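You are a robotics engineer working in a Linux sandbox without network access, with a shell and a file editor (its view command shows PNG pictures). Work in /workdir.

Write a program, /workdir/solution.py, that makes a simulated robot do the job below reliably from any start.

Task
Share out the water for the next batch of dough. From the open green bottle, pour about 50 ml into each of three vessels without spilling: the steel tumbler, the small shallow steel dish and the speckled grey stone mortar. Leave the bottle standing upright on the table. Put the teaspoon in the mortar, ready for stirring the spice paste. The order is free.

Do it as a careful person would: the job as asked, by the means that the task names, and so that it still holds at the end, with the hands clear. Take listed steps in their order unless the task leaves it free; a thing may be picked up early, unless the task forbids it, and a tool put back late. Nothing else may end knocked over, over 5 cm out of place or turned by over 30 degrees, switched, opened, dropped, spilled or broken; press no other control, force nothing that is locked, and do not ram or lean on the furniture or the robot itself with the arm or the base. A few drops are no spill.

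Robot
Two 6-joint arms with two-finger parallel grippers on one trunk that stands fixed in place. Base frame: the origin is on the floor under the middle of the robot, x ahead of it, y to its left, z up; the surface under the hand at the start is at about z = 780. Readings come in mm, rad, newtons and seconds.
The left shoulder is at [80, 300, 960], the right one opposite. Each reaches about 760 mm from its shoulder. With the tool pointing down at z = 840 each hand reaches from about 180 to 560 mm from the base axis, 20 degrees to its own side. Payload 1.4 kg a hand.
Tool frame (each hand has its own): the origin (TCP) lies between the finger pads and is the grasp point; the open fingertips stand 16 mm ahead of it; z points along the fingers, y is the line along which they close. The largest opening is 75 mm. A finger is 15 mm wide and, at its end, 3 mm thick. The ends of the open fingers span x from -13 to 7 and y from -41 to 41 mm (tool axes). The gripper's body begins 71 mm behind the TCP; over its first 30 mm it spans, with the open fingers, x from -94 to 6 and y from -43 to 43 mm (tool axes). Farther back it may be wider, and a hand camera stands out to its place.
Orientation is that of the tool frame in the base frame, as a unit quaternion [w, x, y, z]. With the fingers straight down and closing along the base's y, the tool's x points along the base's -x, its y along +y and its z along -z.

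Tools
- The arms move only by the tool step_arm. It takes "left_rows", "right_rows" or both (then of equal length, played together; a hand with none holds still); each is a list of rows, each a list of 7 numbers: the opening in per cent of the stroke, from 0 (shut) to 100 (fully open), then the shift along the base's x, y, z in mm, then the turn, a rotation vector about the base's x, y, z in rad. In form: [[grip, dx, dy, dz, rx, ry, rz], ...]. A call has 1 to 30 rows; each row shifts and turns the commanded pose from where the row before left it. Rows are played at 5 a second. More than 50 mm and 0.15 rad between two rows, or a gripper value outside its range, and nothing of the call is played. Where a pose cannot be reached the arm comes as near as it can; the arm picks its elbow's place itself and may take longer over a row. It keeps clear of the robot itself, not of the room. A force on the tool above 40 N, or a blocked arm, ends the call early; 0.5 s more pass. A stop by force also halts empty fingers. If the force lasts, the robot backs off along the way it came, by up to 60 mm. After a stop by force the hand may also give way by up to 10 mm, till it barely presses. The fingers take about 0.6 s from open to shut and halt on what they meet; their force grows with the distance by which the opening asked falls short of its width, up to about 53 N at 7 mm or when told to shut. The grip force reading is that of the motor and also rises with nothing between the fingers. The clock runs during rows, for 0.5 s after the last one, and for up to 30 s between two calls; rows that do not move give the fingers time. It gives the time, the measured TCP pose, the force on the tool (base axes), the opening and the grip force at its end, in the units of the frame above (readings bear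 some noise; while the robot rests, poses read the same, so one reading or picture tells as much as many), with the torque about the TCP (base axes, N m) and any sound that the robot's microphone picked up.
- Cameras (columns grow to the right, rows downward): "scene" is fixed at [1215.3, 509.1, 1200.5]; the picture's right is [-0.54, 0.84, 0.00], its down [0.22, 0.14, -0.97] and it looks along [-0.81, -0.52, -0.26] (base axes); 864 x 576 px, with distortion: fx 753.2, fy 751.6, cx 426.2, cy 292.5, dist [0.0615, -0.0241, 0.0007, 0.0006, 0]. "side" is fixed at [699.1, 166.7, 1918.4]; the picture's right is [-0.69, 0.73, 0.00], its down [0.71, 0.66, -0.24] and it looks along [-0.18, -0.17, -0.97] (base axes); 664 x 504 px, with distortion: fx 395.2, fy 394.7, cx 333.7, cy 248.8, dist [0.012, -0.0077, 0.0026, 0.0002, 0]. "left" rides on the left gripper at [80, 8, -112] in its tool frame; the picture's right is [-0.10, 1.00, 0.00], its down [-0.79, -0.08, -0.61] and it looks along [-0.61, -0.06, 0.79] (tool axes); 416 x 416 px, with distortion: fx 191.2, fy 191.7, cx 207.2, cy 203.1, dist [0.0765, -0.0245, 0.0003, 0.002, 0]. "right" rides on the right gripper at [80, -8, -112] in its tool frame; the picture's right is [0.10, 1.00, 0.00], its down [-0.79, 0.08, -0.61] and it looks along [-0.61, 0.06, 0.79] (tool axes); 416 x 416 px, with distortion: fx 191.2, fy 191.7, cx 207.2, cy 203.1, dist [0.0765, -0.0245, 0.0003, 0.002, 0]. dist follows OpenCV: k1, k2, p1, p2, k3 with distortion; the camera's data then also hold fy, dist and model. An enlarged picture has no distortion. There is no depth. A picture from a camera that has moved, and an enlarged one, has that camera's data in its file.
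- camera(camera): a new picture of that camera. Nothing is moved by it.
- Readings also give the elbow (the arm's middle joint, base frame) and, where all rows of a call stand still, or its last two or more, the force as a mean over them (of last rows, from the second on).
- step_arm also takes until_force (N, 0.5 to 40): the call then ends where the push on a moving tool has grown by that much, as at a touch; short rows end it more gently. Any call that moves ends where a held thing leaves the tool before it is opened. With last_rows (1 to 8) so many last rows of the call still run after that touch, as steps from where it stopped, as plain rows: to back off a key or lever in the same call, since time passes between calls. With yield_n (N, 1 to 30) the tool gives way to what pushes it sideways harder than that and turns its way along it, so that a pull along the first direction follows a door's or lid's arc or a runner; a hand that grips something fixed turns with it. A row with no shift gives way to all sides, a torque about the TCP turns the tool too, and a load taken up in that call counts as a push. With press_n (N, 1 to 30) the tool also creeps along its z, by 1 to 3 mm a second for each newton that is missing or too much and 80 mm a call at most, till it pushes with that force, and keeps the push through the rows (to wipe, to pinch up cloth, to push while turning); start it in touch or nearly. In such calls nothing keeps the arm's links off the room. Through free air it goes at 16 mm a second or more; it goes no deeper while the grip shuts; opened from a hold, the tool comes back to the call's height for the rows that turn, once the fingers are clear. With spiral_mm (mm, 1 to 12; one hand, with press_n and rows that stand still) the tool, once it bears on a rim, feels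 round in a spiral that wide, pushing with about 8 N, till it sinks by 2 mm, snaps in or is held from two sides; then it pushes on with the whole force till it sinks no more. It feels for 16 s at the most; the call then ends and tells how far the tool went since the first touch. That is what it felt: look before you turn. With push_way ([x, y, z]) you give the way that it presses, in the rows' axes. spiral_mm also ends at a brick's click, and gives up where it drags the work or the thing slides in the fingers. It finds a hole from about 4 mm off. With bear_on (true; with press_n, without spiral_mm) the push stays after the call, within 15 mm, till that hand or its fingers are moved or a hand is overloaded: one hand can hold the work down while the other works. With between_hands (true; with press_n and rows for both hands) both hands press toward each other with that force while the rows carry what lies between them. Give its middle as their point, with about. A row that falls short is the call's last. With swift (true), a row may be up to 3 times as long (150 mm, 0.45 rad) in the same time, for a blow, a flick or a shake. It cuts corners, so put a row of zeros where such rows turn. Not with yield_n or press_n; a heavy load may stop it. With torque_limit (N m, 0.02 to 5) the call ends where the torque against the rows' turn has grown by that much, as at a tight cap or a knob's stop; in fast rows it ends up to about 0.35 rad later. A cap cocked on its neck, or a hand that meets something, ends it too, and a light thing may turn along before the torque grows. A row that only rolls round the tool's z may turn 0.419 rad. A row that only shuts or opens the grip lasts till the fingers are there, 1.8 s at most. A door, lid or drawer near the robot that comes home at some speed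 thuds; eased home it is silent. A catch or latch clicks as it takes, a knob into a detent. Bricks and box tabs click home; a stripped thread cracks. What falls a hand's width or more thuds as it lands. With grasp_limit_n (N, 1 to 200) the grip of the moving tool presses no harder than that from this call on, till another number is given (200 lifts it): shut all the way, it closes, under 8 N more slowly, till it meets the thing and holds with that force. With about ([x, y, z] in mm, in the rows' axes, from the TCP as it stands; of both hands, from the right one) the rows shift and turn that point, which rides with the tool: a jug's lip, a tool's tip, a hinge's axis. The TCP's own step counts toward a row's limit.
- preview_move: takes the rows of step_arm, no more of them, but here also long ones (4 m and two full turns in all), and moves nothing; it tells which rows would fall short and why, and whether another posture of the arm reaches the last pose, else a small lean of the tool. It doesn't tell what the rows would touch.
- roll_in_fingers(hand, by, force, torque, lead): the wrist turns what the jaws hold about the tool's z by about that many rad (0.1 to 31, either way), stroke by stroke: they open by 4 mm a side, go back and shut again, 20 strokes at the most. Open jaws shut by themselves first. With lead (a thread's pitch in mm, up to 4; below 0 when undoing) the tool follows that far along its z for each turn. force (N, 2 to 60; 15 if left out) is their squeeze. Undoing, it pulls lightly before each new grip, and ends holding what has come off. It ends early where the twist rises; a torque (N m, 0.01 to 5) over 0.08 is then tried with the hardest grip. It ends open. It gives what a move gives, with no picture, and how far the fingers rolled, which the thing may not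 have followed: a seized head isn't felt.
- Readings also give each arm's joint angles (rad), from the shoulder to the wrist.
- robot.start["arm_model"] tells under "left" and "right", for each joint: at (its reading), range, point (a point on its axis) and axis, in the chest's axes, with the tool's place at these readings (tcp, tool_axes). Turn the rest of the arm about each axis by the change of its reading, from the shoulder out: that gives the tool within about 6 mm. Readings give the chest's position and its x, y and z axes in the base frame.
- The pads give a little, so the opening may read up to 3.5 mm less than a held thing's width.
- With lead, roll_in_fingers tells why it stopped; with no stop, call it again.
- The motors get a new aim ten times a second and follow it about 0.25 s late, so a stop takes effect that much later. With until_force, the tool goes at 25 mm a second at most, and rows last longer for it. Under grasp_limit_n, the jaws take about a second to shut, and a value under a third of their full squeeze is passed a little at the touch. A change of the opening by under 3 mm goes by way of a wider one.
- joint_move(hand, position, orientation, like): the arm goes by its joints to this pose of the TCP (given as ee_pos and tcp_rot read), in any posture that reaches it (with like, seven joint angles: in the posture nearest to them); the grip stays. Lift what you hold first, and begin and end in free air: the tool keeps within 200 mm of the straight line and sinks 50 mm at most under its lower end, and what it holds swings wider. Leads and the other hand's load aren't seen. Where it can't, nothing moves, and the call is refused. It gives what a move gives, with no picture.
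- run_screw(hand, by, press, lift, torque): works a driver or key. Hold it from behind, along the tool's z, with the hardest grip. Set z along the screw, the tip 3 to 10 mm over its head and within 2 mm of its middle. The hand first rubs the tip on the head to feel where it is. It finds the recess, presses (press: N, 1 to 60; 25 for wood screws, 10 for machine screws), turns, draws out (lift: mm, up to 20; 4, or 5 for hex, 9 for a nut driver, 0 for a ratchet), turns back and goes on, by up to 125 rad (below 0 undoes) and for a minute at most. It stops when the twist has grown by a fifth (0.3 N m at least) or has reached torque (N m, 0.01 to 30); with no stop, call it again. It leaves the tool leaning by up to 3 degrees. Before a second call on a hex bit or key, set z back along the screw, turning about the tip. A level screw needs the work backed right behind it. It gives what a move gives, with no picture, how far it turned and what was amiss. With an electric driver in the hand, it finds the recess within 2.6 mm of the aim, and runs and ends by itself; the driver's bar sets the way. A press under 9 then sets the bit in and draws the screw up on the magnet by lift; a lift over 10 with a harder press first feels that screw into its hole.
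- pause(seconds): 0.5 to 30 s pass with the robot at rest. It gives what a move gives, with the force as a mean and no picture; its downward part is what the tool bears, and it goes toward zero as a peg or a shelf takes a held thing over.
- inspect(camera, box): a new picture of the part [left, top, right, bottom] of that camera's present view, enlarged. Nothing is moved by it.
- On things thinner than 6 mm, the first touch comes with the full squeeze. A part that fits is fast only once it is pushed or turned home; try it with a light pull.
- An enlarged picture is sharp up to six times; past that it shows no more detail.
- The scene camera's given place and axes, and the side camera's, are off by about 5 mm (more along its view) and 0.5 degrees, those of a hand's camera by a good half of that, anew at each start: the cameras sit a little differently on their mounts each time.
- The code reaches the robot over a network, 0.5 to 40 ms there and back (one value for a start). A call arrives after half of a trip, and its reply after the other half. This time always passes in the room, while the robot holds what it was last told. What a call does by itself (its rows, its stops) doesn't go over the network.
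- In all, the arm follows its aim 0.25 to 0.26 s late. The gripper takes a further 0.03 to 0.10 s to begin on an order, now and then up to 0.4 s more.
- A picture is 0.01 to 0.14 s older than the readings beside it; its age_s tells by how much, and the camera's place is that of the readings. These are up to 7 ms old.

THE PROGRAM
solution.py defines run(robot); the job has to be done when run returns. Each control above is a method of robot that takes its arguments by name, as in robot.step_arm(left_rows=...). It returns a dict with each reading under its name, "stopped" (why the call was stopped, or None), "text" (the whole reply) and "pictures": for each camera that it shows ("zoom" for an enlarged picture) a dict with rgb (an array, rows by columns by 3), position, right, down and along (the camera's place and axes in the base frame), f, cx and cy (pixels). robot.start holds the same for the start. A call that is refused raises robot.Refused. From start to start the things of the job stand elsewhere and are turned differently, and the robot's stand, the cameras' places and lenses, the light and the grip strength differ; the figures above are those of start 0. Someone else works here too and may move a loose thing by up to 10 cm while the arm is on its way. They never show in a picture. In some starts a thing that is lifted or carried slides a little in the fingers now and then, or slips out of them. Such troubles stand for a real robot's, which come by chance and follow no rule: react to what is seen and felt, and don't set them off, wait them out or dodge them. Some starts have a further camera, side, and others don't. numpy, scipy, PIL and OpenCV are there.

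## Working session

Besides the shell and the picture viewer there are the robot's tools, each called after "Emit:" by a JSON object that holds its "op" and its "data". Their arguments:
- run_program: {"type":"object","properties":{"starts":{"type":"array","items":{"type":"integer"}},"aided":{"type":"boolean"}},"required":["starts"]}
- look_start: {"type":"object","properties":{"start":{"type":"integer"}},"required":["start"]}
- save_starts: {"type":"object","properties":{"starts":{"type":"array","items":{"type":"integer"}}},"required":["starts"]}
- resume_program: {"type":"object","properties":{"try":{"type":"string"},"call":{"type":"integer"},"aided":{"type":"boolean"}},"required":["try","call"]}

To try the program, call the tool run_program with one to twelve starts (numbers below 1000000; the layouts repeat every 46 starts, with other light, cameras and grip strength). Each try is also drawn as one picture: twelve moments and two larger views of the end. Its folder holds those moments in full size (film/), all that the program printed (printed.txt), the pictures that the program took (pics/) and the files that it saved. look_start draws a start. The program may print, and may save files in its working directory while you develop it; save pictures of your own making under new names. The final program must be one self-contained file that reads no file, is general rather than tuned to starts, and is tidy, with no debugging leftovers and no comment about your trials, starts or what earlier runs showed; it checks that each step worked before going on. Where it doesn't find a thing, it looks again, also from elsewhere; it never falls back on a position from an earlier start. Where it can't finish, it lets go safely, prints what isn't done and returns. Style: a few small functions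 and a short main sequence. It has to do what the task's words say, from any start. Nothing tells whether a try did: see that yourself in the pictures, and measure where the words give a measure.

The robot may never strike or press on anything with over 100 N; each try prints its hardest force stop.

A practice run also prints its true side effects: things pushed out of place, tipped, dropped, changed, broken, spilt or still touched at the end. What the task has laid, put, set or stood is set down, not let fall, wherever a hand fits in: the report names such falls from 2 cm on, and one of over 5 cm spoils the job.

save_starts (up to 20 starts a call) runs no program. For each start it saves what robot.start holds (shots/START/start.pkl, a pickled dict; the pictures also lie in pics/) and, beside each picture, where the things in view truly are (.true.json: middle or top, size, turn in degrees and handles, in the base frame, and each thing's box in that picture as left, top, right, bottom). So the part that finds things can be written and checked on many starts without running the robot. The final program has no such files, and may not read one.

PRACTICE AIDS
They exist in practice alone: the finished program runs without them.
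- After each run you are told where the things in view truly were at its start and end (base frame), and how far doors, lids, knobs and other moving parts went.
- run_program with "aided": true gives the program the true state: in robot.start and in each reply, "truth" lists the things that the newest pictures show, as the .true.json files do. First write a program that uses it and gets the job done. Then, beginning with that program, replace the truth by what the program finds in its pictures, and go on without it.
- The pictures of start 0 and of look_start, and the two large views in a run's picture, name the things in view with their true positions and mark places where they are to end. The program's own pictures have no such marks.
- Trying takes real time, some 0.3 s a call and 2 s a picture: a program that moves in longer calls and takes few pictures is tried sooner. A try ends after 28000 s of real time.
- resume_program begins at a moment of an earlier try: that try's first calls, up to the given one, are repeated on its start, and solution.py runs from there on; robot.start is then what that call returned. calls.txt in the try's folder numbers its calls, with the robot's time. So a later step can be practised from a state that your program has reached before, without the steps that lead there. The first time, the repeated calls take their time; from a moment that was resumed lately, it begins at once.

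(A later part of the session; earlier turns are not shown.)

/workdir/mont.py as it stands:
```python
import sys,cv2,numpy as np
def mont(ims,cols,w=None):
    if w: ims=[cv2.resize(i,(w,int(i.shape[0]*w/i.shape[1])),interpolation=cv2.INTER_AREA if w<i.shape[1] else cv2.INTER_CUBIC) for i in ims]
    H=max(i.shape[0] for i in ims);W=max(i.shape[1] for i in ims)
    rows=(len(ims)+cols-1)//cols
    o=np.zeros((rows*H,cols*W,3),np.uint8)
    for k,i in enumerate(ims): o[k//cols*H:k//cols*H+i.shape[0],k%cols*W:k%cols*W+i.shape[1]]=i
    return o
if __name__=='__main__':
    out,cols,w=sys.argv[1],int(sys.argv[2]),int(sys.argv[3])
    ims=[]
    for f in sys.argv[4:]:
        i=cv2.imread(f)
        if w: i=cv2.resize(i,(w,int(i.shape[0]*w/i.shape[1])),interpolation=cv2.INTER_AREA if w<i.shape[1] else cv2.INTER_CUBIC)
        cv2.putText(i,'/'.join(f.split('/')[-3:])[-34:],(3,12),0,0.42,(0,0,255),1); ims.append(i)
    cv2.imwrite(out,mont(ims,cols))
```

Emit:
{"op": "run_program", "data": {"starts": [4,5,6,7,9,10,12,13,19,23,24,31], "aided": true}}

```text
start 4: the program ran to its end; ended at 532 s after 438 calls; force stops 0; side effects: none; picture: runs/014_start4/film.png
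truly, at the start (base frame, mm): green water bottle middle [308.0, -184.0, 907.0], turned 146.0 degrees; steel tumbler middle [717.0, -203.0, 828.0], turned 49.0 degrees; small steel dish middle [430.0, 145.0, 795.0], turned 39.0 degrees; mortar middle [469.0, -465.0, 825.0], turned -82.0 degrees; work table top [805.0, 350.0, 780.0], turned -90.0 degrees; teaspoon middle [334.0, -372.0, 787.0], turned -82.0 degrees; bottle cap middle [330.0, -40.0, 789.0], turned -90.0 degrees; striped board middle [672.0, 359.0, 788.0], turned -73.0 degrees; kitchen scale tare button middle [654.0, -455.0, 799.0], slid to -0.0 (shut 0.0, open 2.0); dough strand middle [710.0, 355.0, 798.0]; kitchen scale middle [740.0, -400.0, 789.0], turned -90.0 degrees; dough scrap middle [726.0, 84.0, 794.0]; dough lump middle [780.0, 138.0, 812.0]; steel mixing bowl middle [785.0, 98.0, 821.0], turned -90.0 degrees; dough ring middle [828.0, 394.0, 786.0]
truly, at the end (base frame, mm): green water bottle middle [544.0, -40.0, 907.0], turned -176.0 degrees; steel tumbler middle [717.0, -203.0, 828.0], turned 50.0 degrees; small steel dish middle [430.0, 145.0, 795.0], turned 39.0 degrees; mortar middle [469.0, -465.0, 825.0], turned -82.0 degrees; work table top [805.0, 350.0, 780.0], turned -90.0 degrees; teaspoon middle [492.0, -437.0, 856.0], turned -129.0 degrees
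truly, parts that move: kitchen scale tare button slides from 0 (shut) to 2 (open) mm: -0 at the start, -0 to -0 on the way, -0 at the end
211 tumbler: the bottle is not to be seen in the hand
223 tumbler: the bottle is not to be seen in the hand
234 tumbler: the bottle is not to be seen in the hand
245 tumbler: the bottle is not to be seen in the hand
532 real 2478 LrN Lr 179 m 177 m 129 t 117 t 88 Lr t 72 d 24 Sr in=True

start 5: the program ran to its end; ended at 459 s after 365 calls; force stops 0; side effects: none; picture: runs/014_start5/film.png
truly, at the start (base frame, mm): green water bottle middle [488.0, -239.0, 907.0], turned 89.0 degrees; steel tumbler middle [558.0, -115.0, 828.0], turned -93.0 degrees; small steel dish middle [399.0, 124.0, 795.0], turned -54.0 degrees; mortar middle [410.0, -483.0, 825.0], turned 60.0 degrees; work table top [805.0, 350.0, 780.0], turned -90.0 degrees; teaspoon middle [309.0, -146.0, 787.0], turned 14.0 degrees; bottle cap middle [330.0, -40.0, 789.0], turned -90.0 degrees; striped board middle [672.0, 359.0, 788.0], turned -73.0 degrees; dough strand middle [710.0, 355.0, 798.0]; kitchen scale tare button middle [654.0, -455.0, 799.0], slid to -0.0 (shut 0.0, open 2.0); dough scrap middle [726.0, 84.0, 794.0]; dough lump middle [780.0, 138.0, 812.0]; steel mixing bowl middle [785.0, 98.0, 821.0], turned -90.0 degrees
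truly, at the end (base frame, mm): green water bottle middle [539.0, 33.0, 907.0], turned 135.0 degrees; steel tumbler middle [558.0, -115.0, 828.0], turned -93.0 degrees; small steel dish middle [399.0, 124.0, 795.0], turned -54.0 degrees; mortar middle [410.0, -483.0, 825.0], turned 60.0 degrees; work table top [805.0, 350.0, 780.0], turned -90.0 degrees; teaspoon middle [424.0, -450.0, 857.0], turned -111.0 degrees
truly, parts that move: kitchen scale tare button slides from 0 (shut) to 2 (open) mm: -0 at the start, -0 to -0 on the way, -0 at the end
459 real 2274 Lr 181 m 153 m 128 t 96 Lr t 84 d 46 d 36 Sr Sr in=True

start 6: the program ran to its end; ended at 418 s after 331 calls; force stops 0; side effects: none; picture: runs/014_start6/film.png
truly, at the start (base frame, mm): green water bottle middle [425.0, -228.0, 907.0], turned 82.0 degrees; steel tumbler middle [657.0, -199.0, 828.0], turned 38.0 degrees; small steel dish middle [481.0, 101.0, 795.0], turned -158.0 degrees; mortar middle [443.0, -399.0, 825.0], turned 73.0 degrees; work table top [805.0, 350.0, 780.0], turned -90.0 degrees; teaspoon middle [322.0, -334.0, 787.0], turned -81.0 degrees; kitchen scale tare button middle [654.0, -455.0, 799.0], slid to -0.0 (shut 0.0, open 2.0); kitchen scale middle [740.0, -400.0, 789.0], turned -90.0 degrees; striped board middle [672.0, 359.0, 788.0], turned -73.0 degrees; bottle cap middle [330.0, -40.0, 789.0], turned -90.0 degrees; dough strand middle [710.0, 355.0, 798.0]; dough scrap middle [726.0, 84.0, 794.0]; dough lump middle [780.0, 138.0, 812.0]; steel mixing bowl middle [785.0, 98.0, 821.0], turned -90.0 degrees
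truly, at the end (base frame, mm): green water bottle middle [536.0, -106.0, 907.0], turned 123.0 degrees; steel tumbler middle [657.0, -199.0, 828.0], turned 38.0 degrees; small steel dish middle [481.0, 101.0, 795.0], turned -158.0 degrees; mortar middle [443.0, -399.0, 825.0], turned 73.0 degrees; work table top [805.0, 350.0, 780.0], turned -90.0 degrees; teaspoon middle [478.0, -414.0, 857.0], turned 160.0 degrees
truly, parts that move: kitchen scale tare button slides from 0 (shut) to 2 (open) mm: -0 at the start, -0 to -0 on the way, -0 at the end
418 real 2264 Lr 185 m 173 m 121 t 108 t 73 d 31 d 27 Sr in=True

start 7: the program ran to its end; ended at 637 s after 473 calls; force stops 0; side effects: none; picture: runs/014_start7/film.png
truly, at the start (base frame, mm): green water bottle middle [275.0, -125.0, 907.0], turned -16.0 degrees; steel tumbler middle [625.0, -171.0, 828.0], turned 151.0 degrees; small steel dish middle [431.0, -16.0, 795.0], turned -161.0 degrees; mortar middle [452.0, -289.0, 825.0], turned -145.0 degrees; work table top [755.0, 350.0, 780.0], turned -90.0 degrees; teaspoon middle [247.0, -353.0, 787.0], turned -82.0 degrees; striped board middle [622.0, 359.0, 788.0], turned -73.0 degrees; bottle cap middle [280.0, -40.0, 789.0], turned -90.0 degrees; dough strand middle [660.0, 355.0, 798.0]; hanging ring middle [572.0, 513.0, 785.0], turned to -0.4 degrees (shut -1.0, open 100.0); kitchen scale tare button middle [604.0, -455.0, 799.0], slid to -0.0 (shut 0.0, open 2.0); dough scrap middle [676.0, 84.0, 794.0]; dough lump middle [730.0, 138.0, 812.0]; steel mixing bowl middle [735.0, 98.0, 821.0], turned -90.0 degrees; dough ring middle [778.0, 394.0, 786.0]; dough ring middle [785.0, 371.0, 786.0]
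truly, at the end (base frame, mm): green water bottle middle [489.0, 128.0, 907.0], turned 55.0 degrees; steel tumbler middle [625.0, -171.0, 828.0], turned 151.0 degrees; small steel dish middle [431.0, -16.0, 795.0], turned -160.0 degrees; mortar middle [452.0, -289.0, 825.0], turned -145.0 degrees; work table top [755.0, 350.0, 780.0], turned -90.0 degrees; teaspoon middle [454.0, -308.0, 850.0], turned 103.0 degrees; pail lid middle [550.0, 770.0, 1048.0], turned -90.0 degrees
truly, parts that move: hanging ring turns from -1 (shut) to 100 (open) degrees: -0.4 at the start, -0.4 to -0.4 on the way, -0.4 at the end; kitchen scale tare button slides from 0 (shut) to 2 (open) mm: -0 at the start, -0 to -0 on the way, -0 at the end
110 mortar: the bottle is not to be seen in the hand
595 spoon: the spoon has slid in the fingers
637 real 2839 Ll 180 m 175 mx Ll m 138 m 123 t 93 t 76 d 33 d 34 d 22 Sr in=True

start 9: the program ran to its end; ended at 484 s after 362 calls; force stops 0; side effects: none; picture: runs/014_start9/film.png
truly, at the start (base frame, mm): green water bottle middle [344.0, -145.0, 907.0], turned -144.0 degrees; steel tumbler middle [675.0, -161.0, 828.0], turned -106.0 degrees; small steel dish middle [474.0, -1.0, 795.0], turned 66.0 degrees; mortar middle [444.0, -454.0, 825.0], turned 87.0 degrees; work table top [805.0, 350.0, 780.0], turned -90.0 degrees; teaspoon middle [390.0, -304.0, 787.0], turned 124.0 degrees; bottle cap middle [330.0, -40.0, 789.0], turned -90.0 degrees; striped board middle [672.0, 359.0, 788.0], turned -73.0 degrees; kitchen scale tare button middle [654.0, -455.0, 799.0], slid to -0.0 (shut 0.0, open 2.0); hanging ring middle [622.0, 513.0, 785.0], turned to -0.4 degrees (shut -1.0, open 100.0);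 dough strand middle [710.0, 355.0, 798.0]; kitchen scale middle [740.0, -400.0, 789.0], turned -90.0 degrees; dough scrap middle [726.0, 84.0, 794.0]; dough lump middle [780.0, 138.0, 812.0]; steel mixing bowl middle [785.0, 98.0, 821.0], turned -90.0 degrees
truly, at the end (base frame, mm): green water bottle middle [492.0, -159.0, 907.0], turned 168.0 degrees; steel tumbler middle [675.0, -161.0, 828.0], turned -106.0 degrees; small steel dish middle [474.0, -1.0, 795.0], turned 66.0 degrees; mortar middle [444.0, -454.0, 825.0], turned 87.0 degrees; work table top [805.0, 350.0, 780.0], turned -90.0 degrees; teaspoon middle [390.0, -304.0, 787.0], turned 124.0 degrees
truly, parts that move: kitchen scale tare button slides from 0 (shut) to 2 (open) mm: -0 at the start, -0 to -0 on the way, -0 at the end; hanging ring turns from -1 (shut) to 100 (open) degrees: -0.4 at the start, -0.4 to -0.4 on the way, -0.4 at the end
425 spoon: no hand can get at the spoon
454 spoon: no hand can get at the spoon
461 spoon: no hand can get at the spoon
469 spoon: no hand can get at the spoon
477 spoon: no hand can get at the spoon
484 spoon: no hand can get at the spoon
484 Not done: spoon
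484 real 2552 Lr 184 m 164 m 129 t 105 t 87 t 80 d 41 d 31 in=False

start 10: the program ran to its end; ended at 421 s after 339 calls; force stops 0; side effects: none; picture: runs/014_start10/film.png
truly, at the start (base frame, mm): green water bottle middle [424.0, -82.0, 907.0], turned -125.0 degrees; steel tumbler middle [577.0, -96.0, 828.0], turned 23.0 degrees; small steel dish middle [516.0, 50.0, 795.0], turned -118.0 degrees; mortar middle [471.0, -258.0, 825.0], turned 74.0 degrees; work table top [755.0, 400.0, 780.0], turned -90.0 degrees; teaspoon middle [267.0, -362.0, 787.0], turned 167.0 degrees; striped board middle [622.0, 409.0, 788.0], turned -73.0 degrees; dough strand middle [660.0, 405.0, 798.0]; bottle cap middle [280.0, 10.0, 789.0], turned -90.0 degrees; kitchen scale tare button middle [604.0, -405.0, 799.0], slid to -0.0 (shut 0.0, open 2.0); hanging ring middle [572.0, 563.0, 785.0], turned to -0.4 degrees (shut -1.0, open 100.0); dough scrap middle [676.0, 134.0, 794.0]; dough lump middle [730.0, 188.0, 812.0]; steel mixing bowl middle [735.0, 148.0, 821.0], turned -90.0 degrees; kitchen scale middle [690.0, -350.0, 789.0], turned -90.0 degrees; dough ring middle [785.0, 421.0, 786.0]
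truly, at the end (base frame, mm): green water bottle middle [364.0, 182.0, 907.0], turned -68.0 degrees; steel tumbler middle [577.0, -96.0, 828.0], turned 23.0 degrees; small steel dish middle [516.0, 50.0, 795.0], turned -118.0 degrees; mortar middle [471.0, -258.0, 825.0], turned 74.0 degrees; work table top [755.0, 400.0, 780.0], turned -90.0 degrees; teaspoon middle [487.0, -289.0, 856.0], turned 108.0 degrees
truly, parts that move: kitchen scale tare button slides from 0 (shut) to 2 (open) mm: -0 at the start, -0 to -0 on the way, -0 at the end; hanging ring turns from -1 (shut) to 100 (open) degrees: -0.4 at the start, -0.4 to -0.4 on the way, -0.4 at the end
75 mortar: the left arm was stopped (stopped in row 6 (left hand): the held thing left the tool; the commanded pose is now the measured one)
421 real 2324 Lr 185 m 167 m 137 t 121 t 101 t 90 d 45 Sr in=True

start 12: the program ran to its end; ended at 456 s after 332 calls; force stops 0; side effects: none; picture: runs/014_start12/film.png
truly, at the start (base frame, mm): green water bottle middle [432.0, -223.0, 907.0], turned -114.0 degrees; steel tumbler middle [457.0, -12.0, 828.0], turned 85.0 degrees; small steel dish middle [442.0, 121.0, 795.0], turned 59.0 degrees; mortar middle [432.0, -411.0, 825.0], turned 127.0 degrees; work table top [755.0, 400.0, 780.0], turned -90.0 degrees; teaspoon middle [272.0, -314.0, 787.0], turned 46.0 degrees; kitchen scale tare button middle [604.0, -405.0, 799.0], slid to -0.0 (shut 0.0, open 2.0); kitchen scale middle [690.0, -350.0, 789.0], turned -90.0 degrees; striped board middle [622.0, 409.0, 788.0], turned -73.0 degrees; dough strand middle [660.0, 405.0, 798.0]; bottle cap middle [280.0, 10.0, 789.0], turned -90.0 degrees; hanging ring middle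 [572.0, 563.0, 785.0], turned to -0.4 degrees (shut -1.0, open 100.0); dough scrap middle [676.0, 134.0, 794.0]; dough lump middle [730.0, 188.0, 812.0]; steel mixing bowl middle [735.0, 148.0, 821.0], turned -90.0 degrees; dough ring middle [785.0, 421.0, 786.0]
truly, at the end (base frame, mm): green water bottle middle [292.0, 187.0, 907.0], turned -28.0 degrees; steel tumbler middle [457.0, -12.0, 828.0], turned 85.0 degrees; small steel dish middle [442.0, 121.0, 795.0], turned 59.0 degrees; mortar middle [432.0, -411.0, 825.0], turned 127.0 degrees; work table top [755.0, 400.0, 780.0], turned -90.0 degrees; teaspoon middle [452.0, -393.0, 852.0], turned -129.0 degrees
truly, parts that move: kitchen scale tare button slides from 0 (shut) to 2 (open) mm: -0 at the start, -0 to -0 on the way, -0 at the end; hanging ring turns from -1 (shut) to 100 (open) degrees: -0.4 at the start, -0.4 to -0.4 on the way, -0.4 at the end
456 real 2473 Lr 182 m 179 m 147 m 134 t 100 t 83 d 43 d 31 Sr in=True

start 13: the program ran to its end; ended at 532 s after 383 calls; force stops 1, the hardest at 40 N; side effects: none; picture: runs/014_start13/film.png
truly, at the start (base frame, mm): green water bottle middle [331.0, -145.0, 907.0], turned -158.0 degrees; steel tumbler middle [502.0, -56.0, 828.0], turned 142.0 degrees; small steel dish middle [514.0, 67.0, 795.0], turned 79.0 degrees; mortar middle [530.0, -442.0, 825.0], turned -27.0 degrees; work table top [805.0, 350.0, 780.0], turned -90.0 degrees; teaspoon middle [308.0, -258.0, 787.0], turned 33.0 degrees; bottle cap middle [330.0, -40.0, 789.0], turned -90.0 degrees; striped board middle [672.0, 359.0, 788.0], turned -73.0 degrees; kitchen scale tare button middle [654.0, -455.0, 799.0], slid to -0.0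 (shut 0.0, open 2.0); hanging ring middle [622.0, 513.0, 785.0], turned to -0.4 degrees (shut -1.0, open 100.0); dough strand middle [710.0, 355.0, 798.0]; kitchen scale middle [740.0, -400.0, 789.0], turned -90.0 degrees; dough scrap middle [726.0, 84.0, 794.0]; dough lump middle [780.0, 138.0, 812.0]; steel mixing bowl middle [785.0, 98.0, 821.0], turned -90.0 degrees
truly, at the end (base frame, mm): green water bottle middle [619.0, -185.0, 907.0], turned 141.0 degrees; steel tumbler middle [502.0, -56.0, 828.0], turned 142.0 degrees; small steel dish middle [514.0, 67.0, 795.0], turned 79.0 degrees; mortar middle [530.0, -442.0, 825.0], turned -27.0 degrees; work table top [805.0, 350.0, 780.0], turned -90.0 degrees; teaspoon middle [565.0, -428.0, 857.0], turned -160.0 degrees
truly, parts that move: kitchen scale tare button slides from 0 (shut) to 2 (open) mm: -0 at the start, -0 to -0 on the way, -0 at the end; hanging ring turns from -1 (shut) to 100 (open) degrees: -0.4 at the start, -0.4 to -0.4 on the way, -0.4 at the end
457 spoon: the right arm was stopped (stopped in row 1 (right hand): the force on the tool passed its limit at 40 N (the readings are from after the stop); the commanded pose is now the measured one)
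532 real 2637 Lr 181 m 160 m 140 m 134 t 105 t 88 d 49 d 38 in=False Sr in=True

start 19: the program ran to its end; ended at 401 s after 311 calls; force stops 0; side effects: none; picture: runs/014_start19/film.png
truly, at the start (base frame, mm): green water bottle middle [367.0, -118.0, 907.0], turned -154.0 degrees; steel tumbler middle [531.0, -50.0, 828.0], turned -19.0 degrees; small steel dish middle [397.0, 137.0, 795.0], turned -20.0 degrees; mortar middle [464.0, -440.0, 825.0], turned 137.0 degrees; work table top [755.0, 400.0, 780.0], turned -90.0 degrees; teaspoon middle [272.0, -109.0, 787.0], turned -87.0 degrees; kitchen scale tare button middle [604.0, -405.0, 799.0], slid to -0.0 (shut 0.0, open 2.0); striped board middle [622.0, 409.0, 788.0], turned -73.0 degrees; dough strand middle [660.0, 405.0, 798.0]; kitchen scale middle [690.0, -350.0, 789.0], turned -90.0 degrees; hanging ring middle [572.0, 563.0, 785.0], turned to -0.4 degrees (shut -1.0, open 100.0); bottle cap middle [280.0, 10.0, 789.0], turned -90.0 degrees; dough scrap middle [676.0, 134.0, 794.0]; dough lump middle [730.0, 188.0, 812.0]; steel mixing bowl middle [735.0, 148.0, 821.0], turned -90.0 degrees; dough ring middle [785.0, 421.0, 786.0]
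truly, at the end (base frame, mm): green water bottle middle [659.0, -161.0, 907.0], turned 146.0 degrees; steel tumbler middle [531.0, -50.0, 828.0], turned -19.0 degrees; small steel dish middle [397.0, 137.0, 795.0], turned -20.0 degrees; mortar middle [464.0, -440.0, 825.0], turned 137.0 degrees; work table top [755.0, 400.0, 780.0], turned -90.0 degrees; teaspoon middle [472.0, -403.0, 858.0], turned -100.0 degrees
truly, parts that move: kitchen scale tare button slides from 0 (shut) to 2 (open) mm: -0 at the start, -0 to -0 on the way, -0 at the end; hanging ring turns from -1 (shut) to 100 (open) degrees: -0.4 at the start, -0.4 to -0.4 on the way, -0.4 at the end
401 real 2288 Lr 182 m 165 m 139 m 118 t 87 t 67 d 18 Sr in=True

start 23: the program ran to its end; ended at 820 s after 713 calls; force stops 0; side effects: none; picture: runs/014_start23/film.png
truly, at the start (base frame, mm): green water bottle middle [297.0, -139.0, 907.0], turned 29.0 degrees; steel tumbler middle [696.0, -178.0, 828.0], turned -156.0 degrees; small steel dish middle [391.0, 138.0, 795.0], turned -11.0 degrees; mortar middle [452.0, -314.0, 825.0], turned -57.0 degrees; teaspoon middle [309.0, -311.0, 787.0], turned 77.0 degrees; bottle cap middle [330.0, -40.0, 789.0], turned -90.0 degrees; striped board middle [672.0, 359.0, 788.0], turned -73.0 degrees; hanging ring middle [622.0, 513.0, 785.0], turned to -0.4 degrees (shut -1.0, open 100.0); dough strand middle [710.0, 355.0, 798.0]; kitchen scale tare button middle [654.0, -455.0, 799.0], slid to -0.0 (shut 0.0, open 2.0); dough scrap middle [726.0, 84.0, 794.0]; dough lump middle [780.0, 138.0, 812.0]; steel mixing bowl middle [785.0, 98.0, 821.0], turned -90.0 degrees
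truly, at the end (base frame, mm): green water bottle middle [493.0, -42.0, 907.0], turned 31.0 degrees; steel tumbler middle [696.0, -178.0, 828.0], turned -156.0 degrees; small steel dish middle [391.0, 138.0, 795.0], turned -11.0 degrees; mortar middle [452.0, -314.0, 825.0], turned -57.0 degrees; teaspoon middle [309.0, -311.0, 787.0], turned 77.0 degrees
truly, parts that move: hanging ring turns from -1 (shut) to 100 (open) degrees: -0.4 at the start, -0.4 to -0.4 on the way, -0.4 at the end; kitchen scale tare button slides from 0 (shut) to 2 (open) mm: -0 at the start, -0 to -0 on the way, -0 at the end
71 mortar: the right arm was stopped (stopped in row 6 (right hand): the held thing left the tool; the commanded pose is now the measured one)
778 spoon: no hand can get at the spoon
788 spoon: no hand can get at the spoon
795 spoon: no hand can get at the spoon
802 spoon: no hand can get at the spoon
808 spoon: no hand can get at the spoon
815 spoon: no hand can get at the spoon
815 Not done: spoon
820 real 3203 LrN Lr 183 m 155 mx Lr m 146 m 147 mx Lr m 144 m 142 m 132 t 107 tx Lr t 89 t 78 d 35 d 25 Lr

start 24: the program ran to its end; ended at 459 s after 378 calls; force stops 0; side effects: none; picture: runs/014_start24/film.png
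truly, at the start (base frame, mm): green water bottle middle [284.0, -183.0, 907.0], turned 47.0 degrees; steel tumbler middle [509.0, -155.0, 828.0], turned -7.0 degrees; small steel dish middle [441.0, 37.0, 795.0], turned 23.0 degrees; mortar middle [516.0, -371.0, 825.0], turned 73.0 degrees; work table top [805.0, 350.0, 780.0], turned -90.0 degrees; teaspoon middle [318.0, -372.0, 787.0], turned 46.0 degrees; bottle cap middle [330.0, -40.0, 789.0], turned -90.0 degrees; striped board middle [672.0, 359.0, 788.0], turned -73.0 degrees; kitchen scale tare button middle [654.0, -455.0, 799.0], slid to -0.0 (shut 0.0, open 2.0); hanging ring middle [622.0, 513.0, 785.0], turned to -0.4 degrees (shut -1.0, open 100.0); dough strand middle [710.0, 355.0, 798.0]; kitchen scale middle [740.0, -400.0, 789.0], turned -90.0 degrees; dough scrap middle [726.0, 84.0, 794.0]; dough lump middle [780.0, 138.0, 812.0]; steel mixing bowl middle [785.0, 98.0, 821.0], turned -90.0 degrees
truly, at the end (base frame, mm): green water bottle middle [594.0, -37.0, 907.0], turned 56.0 degrees; steel tumbler middle [509.0, -155.0, 828.0], turned -7.0 degrees; small steel dish middle [441.0, 37.0, 795.0], turned 23.0 degrees; mortar middle [516.0, -371.0, 825.0], turned 73.0 degrees; work table top [805.0, 350.0, 780.0], turned -90.0 degrees; teaspoon middle [530.0, -404.0, 856.0], turned 109.0 degrees
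truly, parts that move: kitchen scale tare button slides from 0 (shut) to 2 (open) mm: -0 at the start, -0 to -0 on the way, -0 at the end; hanging ring turns from -1 (shut) to 100 (open) degrees: -0.4 at the start, -0.4 to -0.4 on the way, -0.4 at the end
459 real 2484 LrN Lr 183 m 169 m 136 t 122 t 101 t 83 d 43 d 34 Sr in=True

start 31: the program ran to its end; ended at 500 s after 370 calls; force stops 0; side effects: none; picture: runs/014_start31/film.png
truly, at the start (base frame, mm): green water bottle middle [294.0, -70.0, 907.0], turned -105.0 degrees; steel tumbler middle [456.0, -107.0, 828.0], turned 59.0 degrees; small steel dish middle [414.0, 24.0, 795.0], turned -162.0 degrees; mortar middle [453.0, -442.0, 825.0], turned -175.0 degrees; work table top [755.0, 400.0, 780.0], turned -90.0 degrees; teaspoon middle [334.0, -253.0, 787.0], turned -85.0 degrees; kitchen scale tare button middle [604.0, -405.0, 799.0], slid to -0.0 (shut 0.0, open 2.0); striped board middle [622.0, 409.0, 788.0], turned -73.0 degrees; dough strand middle [660.0, 405.0, 798.0]; kitchen scale middle [690.0, -350.0, 789.0], turned -90.0 degrees; bottle cap middle [280.0, 10.0, 789.0], turned -90.0 degrees; hanging ring middle [572.0, 563.0, 785.0], turned to -0.4 degrees (shut -1.0, open 100.0); dough scrap middle [676.0, 134.0, 794.0]; dough lump middle [730.0, 188.0, 812.0]; steel mixing bowl middle [735.0, 148.0, 821.0], turned -90.0 degrees; dough ring middle [774.0, 469.0, 786.0]
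truly, at the end (base frame, mm): green water bottle middle [614.0, -135.0, 907.0], turned -163.0 degrees; steel tumbler middle [456.0, -107.0, 828.0], turned 59.0 degrees; small steel dish middle [414.0, 24.0, 795.0], turned -162.0 degrees; mortar middle [453.0, -442.0, 825.0], turned -175.0 degrees; work table top [755.0, 400.0, 780.0], turned -90.0 degrees; teaspoon middle [473.0, -411.0, 857.0], turned -119.0 degrees
truly, parts that move: kitchen scale tare button slides from 0 (shut) to 2 (open) mm: -0 at the start, -0 to -0 on the way, -0 at the end; hanging ring turns from -1 (shut) to 100 (open) degrees: -0.4 at the start, -0.4 to -0.4 on the way, -0.4 at the end
500 real 2525 Lr 181 m 162 m 141 m 128 t 101 t 74 d 38 d 25 in=False Sr in=True
```

```bash
cd /workdir && for s in 9 23; do echo == $s; grep -E "survey|PRINT|in mortar" runs/014_start$s/log.txt | cut -c1-200; done; echo == 13; tail -48 runs/014_start13/log.txt | cut -c1-230; python3 mont.py v/m.png 4 400 runs/014_start{9,23,13,31}/map.png
```

```text
== 9
38 survey tumbler [ 672.3 -163.6  827. ] tilt 0.0 votes 1.49 true [675.0, -161.0, 828.0] yaw -106.0 tilt 0 z [780.0, 875.0]
38 survey mortar [ 441.3 -455.3  823.8] tilt 0.0 votes 1.80 true [444.0, -454.0, 825.0] yaw 87.0 tilt 0 z [780.0, 870.0]
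38 survey dish [472.2  -2.  795. ] tilt 0.0 votes 3.31 true [474.0, -1.0, 795.0] yaw 66.0 tilt 0 z [780.0, 811.0]
38 survey bottle [ 341.4 -147.   906.8] tilt 0.0 votes 4.60 true [344.0, -145.0, 907.0] yaw -144.0 tilt 0 z [780.0, 1034.0]
390 in mortar False true [390.0, -304.0, 787.0] yaw 124.0 tilt 0 z [780.0, 794.0] true [444.0, -454.0, 825.0] yaw 87.0 tilt 0 z [780.0, 870.0]
425 survey spoon [720.4  89.8 787. ] tilt 0.0 yaw 46 votes 0.67 true [390.0, -304.0, 787.0] yaw 124.0 tilt 0 z [780.0, 794.0]
425 survey dish [475.1  -1.7 795. ] tilt 0.0 votes 4.27 true [474.0, -1.0, 795.0] yaw 66.0 tilt 0 z [780.0, 811.0]
425 survey bottle [ 493.5 -159.6  906.8] tilt 0.0 votes 4.37 true [492.0, -159.0, 907.0] yaw 168.0 tilt 0 z [780.0, 1034.0]
425 survey tumbler [ 675.7 -162.4  827. ] tilt 0.0 votes 1.37 true [675.0, -161.0, 828.0] yaw -106.0 tilt 0 z [780.0, 875.0]
425 survey mortar [ 445.6 -454.3  823.8] tilt 0.0 votes 2.14 true [444.0, -454.0, 825.0] yaw 87.0 tilt 0 z [780.0, 870.0]
425 PRINT spoon: no hand can get at the spoon
454 PRINT spoon: no hand can get at the spoon
461 PRINT spoon: no hand can get at the spoon
469 PRINT spoon: no hand can get at the spoon
477 PRINT spoon: no hand can get at the spoon
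484 PRINT spoon: no hand can get at the spoon
484 PRINT Not done: spoon
484 PRINT real 2552 Lr 184 m 164 m 129 t 105 t 87 t 80 d 41 d 31 in=False
== 23
37 survey dish [395.  145.7 795. ] tilt 0.0 votes 3.96 true [391.0, 138.0, 795.0] yaw -11.0 tilt 0 z [780.0, 811.0]
37 survey tumbler [ 692.9 -176.1  827. ] tilt 0.0 votes 2.86 true [696.0, -178.0, 828.0] yaw -156.0 tilt 0 z [780.0, 875.0]
37 survey bottle [ 296.4 -130.3  906.8] tilt 0.0 votes 4.52 true [297.0, -139.0, 907.0] yaw 29.0 tilt 0 z [780.0, 1034.0]
37 survey mortar [ 447.7 -308.   823.8] tilt 0.0 votes 2.99 true [452.0, -314.0, 825.0] yaw -57.0 tilt 0 z [780.0, 870.0]
37 survey spoon [808.8 140.4 787. ] tilt 0.0 yaw -130 votes 0.71 true [309.0, -311.0, 787.0] yaw 77.0 tilt 0 z [780.0, 794.0]
71 PRINT mortar: the right arm was stopped (stopped in row 6 (right hand): the held thing left the tool; the commanded pose is now the measured one)
778 PRINT spoon: no hand can get at the spoon
788 PRINT spoon: no hand can get at the spoon
795 PRINT spoon: no hand can get at the spoon
802 PRINT spoon: no hand can get at the spoon
808 PRINT spoon: no hand can get at the spoon
815 PRINT spoon: no hand can get at the spoon
815 PRINT Not done: spoon
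820 PRINT real 3203 LrN Lr 183 m 155 mx Lr m 146 m 147 mx Lr m 144 m 142 m 132 t 107 tx Lr t 89 t 78 d 35 d 25 Lr
== 13
344   slid by [0.1 0.7] 1.9 score [255. 272.]
344 grip bottle [ 607.7 -185.5 1039. ] tilt 0.33 slide [0.4 2.3] 0.6 true [613.0, -188.0, 1040.0] yaw 142.0 tilt 1 z [912.0, 1167.0] | 
347   settle r [ 610.  -183.4  920.9] err(tool) [-3.3  0.3  1. ] [ 0.1 -0.3  0. ] bias [ 0.   0.3 -0.4 -1.8  0.   0.3]
347   slid by [-0.1 -0.2] 0.0 score [271. 272.]
347 grip bottle [ 608.1 -183.7  934.4] tilt 0.49 slide [1.3 1.3] 0.5 true [614.0, -187.0, 936.0] yaw 142.0 tilt 1 z [808.0, 1064.0] | 
352   jaws r 100 74.8 [ 611.5 -183.7  892. ] err(tool) [ 0.1  0.4 -0.3] [-0.2 -0.   0.1] bias [0. 0. 0. 0. 0. 0.] call 293
354 examine 2.4 bottle [ 614.6 -183.6  906.8] tilt 0.0 votes 1.73 true [619.0, -185.0, 907.0] yaw 141.0 tilt 0 z [780.0, 1034.0] off [-0.1  0.6  0.2 -0.2 -0.   2.1]
380 in mortar False true [308.0, -258.0, 787.0] yaw 33.0 tilt 0 z [780.0, 794.0] true [530.0, -442.0, 825.0] yaw -27.0 tilt 0 z [780.0, 870.0]
417 survey spoon [ 301.5 -255.8  787. ] tilt 0.0 yaw 32 votes 0.79 true [308.0, -258.0, 787.0] yaw 33.0 tilt 0 z [780.0, 794.0]
417 survey dish [510.6  67.8 795. ] tilt 0.0 votes 4.53 true [514.0, 67.0, 795.0] yaw 79.0 tilt 0 z [780.0, 811.0]
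417 survey mortar [ 524.7 -439.9  823.8] tilt 0.0 votes 2.43 true [530.0, -442.0, 825.0] yaw -27.0 tilt 0 z [780.0, 870.0]
417 survey bottle [ 616.2 -184.2  906.8] tilt 0.0 votes 3.49 true [619.0, -185.0, 907.0] yaw 141.0 tilt 0 z [780.0, 1034.0]
417 survey tumbler [498.3 -54.5 827. ] tilt 0.0 votes 2.67 true [502.0, -56.0, 828.0] yaw 142.0 tilt 0 z [780.0, 875.0]
417    chest [-8.   2.7 -1.7  0.3 -1.  -0. ]
417    scene [-0.5  0.9 -3.5  0.4 -0.1 -0.3]
417    left seat [-0.5  0.9 -0.2  0.   0.  -0. ]
417    left joints [-0.1  0.3 -0.  -1.4  1.   1.4]
417    left camera [ 0.7  0.6 -0.5 -0.2 -0.2 -0.2]
417    right seat [ 0.4 -0.9 -0.2 -0.  -0.1 -0. ]
417    right joints [-0.2  0.6  0.1 -0.8 -0.2  2.4]
417    right camera [-0.6  1.4  0.4 -0.2  0.3  0.1]
447   settle r [ 290.6 -266.3  873.4] err(tool) [-0.9 -0.8  0.7] [-0.  -0.1  0.1] bias [ 0.2  0.7 -0.3  0.1 -0.3  0.5]
447 examine 1.3 spoon [ 303.2 -256.   787. ] tilt 0.0 yaw 33 votes 1.46 true [308.0, -258.0, 787.0] yaw 33.0 tilt 0 z [780.0, 794.0] off [-0.1  0.6  0.1 -0.9 -0.1  2.3]
450   settle r [ 294.7 -266.5  849.5] err(tool) [ 0.4  1.  -0.1] [0.  0.  0.3] bias [ 0.2  0.7 -0.3  0.1 -0.3  0.5]
450 examine 0.2 spoon [ 303.2 -256.2  787. ] tilt 0.0 yaw 34 votes 1.55 true [308.0, -258.0, 787.0] yaw 33.0 tilt 0 z [780.0, 794.0] off [-0.1  0.6  0.1 -0.9 -0.1  2.3]
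454   jaws r 40.0 30.3 [ 294.4 -265.7  848.1] err(tool) [0.6 0.5 1.4] [ 0.2 -0.   0.3] bias [ 0.2  0.7 -0.3  0.1 -0.3  0.5] call 333
455   settle r [ 295.2 -265.8  807.9] err(tool) [1.3 1.  0.7] [-0.   0.1  0.1] bias [ 0.2  0.7 -0.3  0.1 -0.3  0.5]
457 PRINT spoon: the right arm was stopped (stopped in row 1 (right hand): the force on the tool passed its limit at 40 N (the readings are from after the stop); the commanded pose is now the measured one)
460   jaws r 100 74.4 [ 279.2 -258.4  796.4] err(tool) [ -0.3 -18.5  -0.9] [4.2 0.5 0.7] bias [ 0.2  0.7 -0.3  0.1 -0.3  0.5] call 339
464   jaws l 100 74.8 [ 287.7  470.  1208.7] err(tool) [1.7 1.5 0.7] [-0.2  0.6  0.4] bias [0. 0. 0. 0. 0. 0.] call 342
468   settle r [ 268.5 -281.6  875.9] err(tool) [ 2.1  1.6 -0.4] [ 0.2  0.1 -0.2] bias [ 0.2  0.7 -0.3  0.1 -0.3  0.5]
468 examine 3.1 spoon [ 308.4 -258.   787. ] tilt 0.0 yaw 39 votes 1.18 true [313.0, -260.0, 787.0] yaw 38.0 tilt 13 z [777.0, 798.0] off [-0.1  0.6  0.1 -0.9 -0.1  2.2]
471   settle r [ 273.  -288.   848.4] err(tool) [-0.4 -1.   2.1] [ 0.3  0.1 -0.1] bias [-0.4  0.4  0.3 -0.2 -0.2 -0.4]
471 examine 0.4 spoon [ 308.5 -258.3  787. ] tilt 0.0 yaw 39 votes 1.11 true [313.0, -260.0, 787.0] yaw 38.0 tilt 13 z [777.0, 798.0] off [-0.1  0.6  0.1 -0.9 -0.1  2.1]
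475   jaws r 40.0 29.9 [ 272.6 -287.9  848.3] err(tool) [-0.5 -1.3  2.2] [ 0.3  0.1 -0.4] bias [-0.4  0.4  0.3 -0.2 -0.2 -0.4] call 351
477   settle r [ 274.7 -289.2  809.2] err(tool) [-0.7  0.9  0.3] [ 0.   0.1 -0.4] bias [-0.4  0.4  0.3 -0.2 -0.2 -0.4]
481   jaws r 0 7.8 [ 274.6 -288.1  792.3] err(tool) [ 0.4  0.4 -7.8] [ 0.1  0.7 -0.3] bias [-0.4  0.4  0.3 -0.2 -0.2 -0.4] call 355
482 lift_spoon right 35
493   settle r [ 576.3 -422.5  993.7] err(tool) [ 3.3 -1.3  0.2] [ 0.  -0.1 -0.1] bias [-0.4  0.4  0.3 -0.2 -0.2 -0.4]
493 examine 1.0 mortar [ 524.2 -439.   823.8] tilt 0.0 votes 0.80 true [530.0, -442.0, 825.0] yaw -27.0 tilt 0 z [780.0, 870.0] off [-0.1  0.4 -0.  -1.1  0.8  1.4]
493   slid by [7.4 2.4] 2.9 score [39. 84.]
498   settle r [ 579.1 -419.6 1001.9] err(tool) [ 1.8 -0.6  0.7] [-0.1  0.1  0.1] bias [-0.  -1.2  0.5 -0.6  0.5  0.6]
501   settle r [ 578.8 -419.5  927.3] err(tool) [ 1.7 -0.3  0.4] [ 0.1 -0.1  0.2] bias [ 0.2  0.3  0.4 -0.5  0.6  0.3]
502   settle r [ 580.1 -418.6  909. ] err(tool) [-0.6  0.   0.7] [ 0.1 -0.1  0.2] bias [ 0.2  0.3  0.4 -0.5  0.6  0.3]
504   jaws r 40.0 29.9 [ 579.8 -418.7  908.5] err(tool) [-0.   0.   0.7] [ 0.  -0.1  0.3] bias [ 0.2  0.3  0.4 -0.5  0.6  0.3] call 371
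509   jaws r 100 74.9 [ 580.7 -419.5 1001.6] err(tool) [ 1.2 -1.   2.3] [ 0.  -0.6 -0.4] bias [ 0.2  0.3  0.4 -0.5  0.6  0.3] call 373
524 in mortar True true [565.0, -428.0, 857.0] yaw -160.0 tilt 54 z [796.0, 919.0] true [530.0, -442.0, 825.0] yaw -27.0 tilt 0 z [780.0, 870.0]
532 PRINT real 2637 Lr 181 m 160 m 140 m 134 t 105 t 88 d 49 d 38 in=False Sr in=True
```

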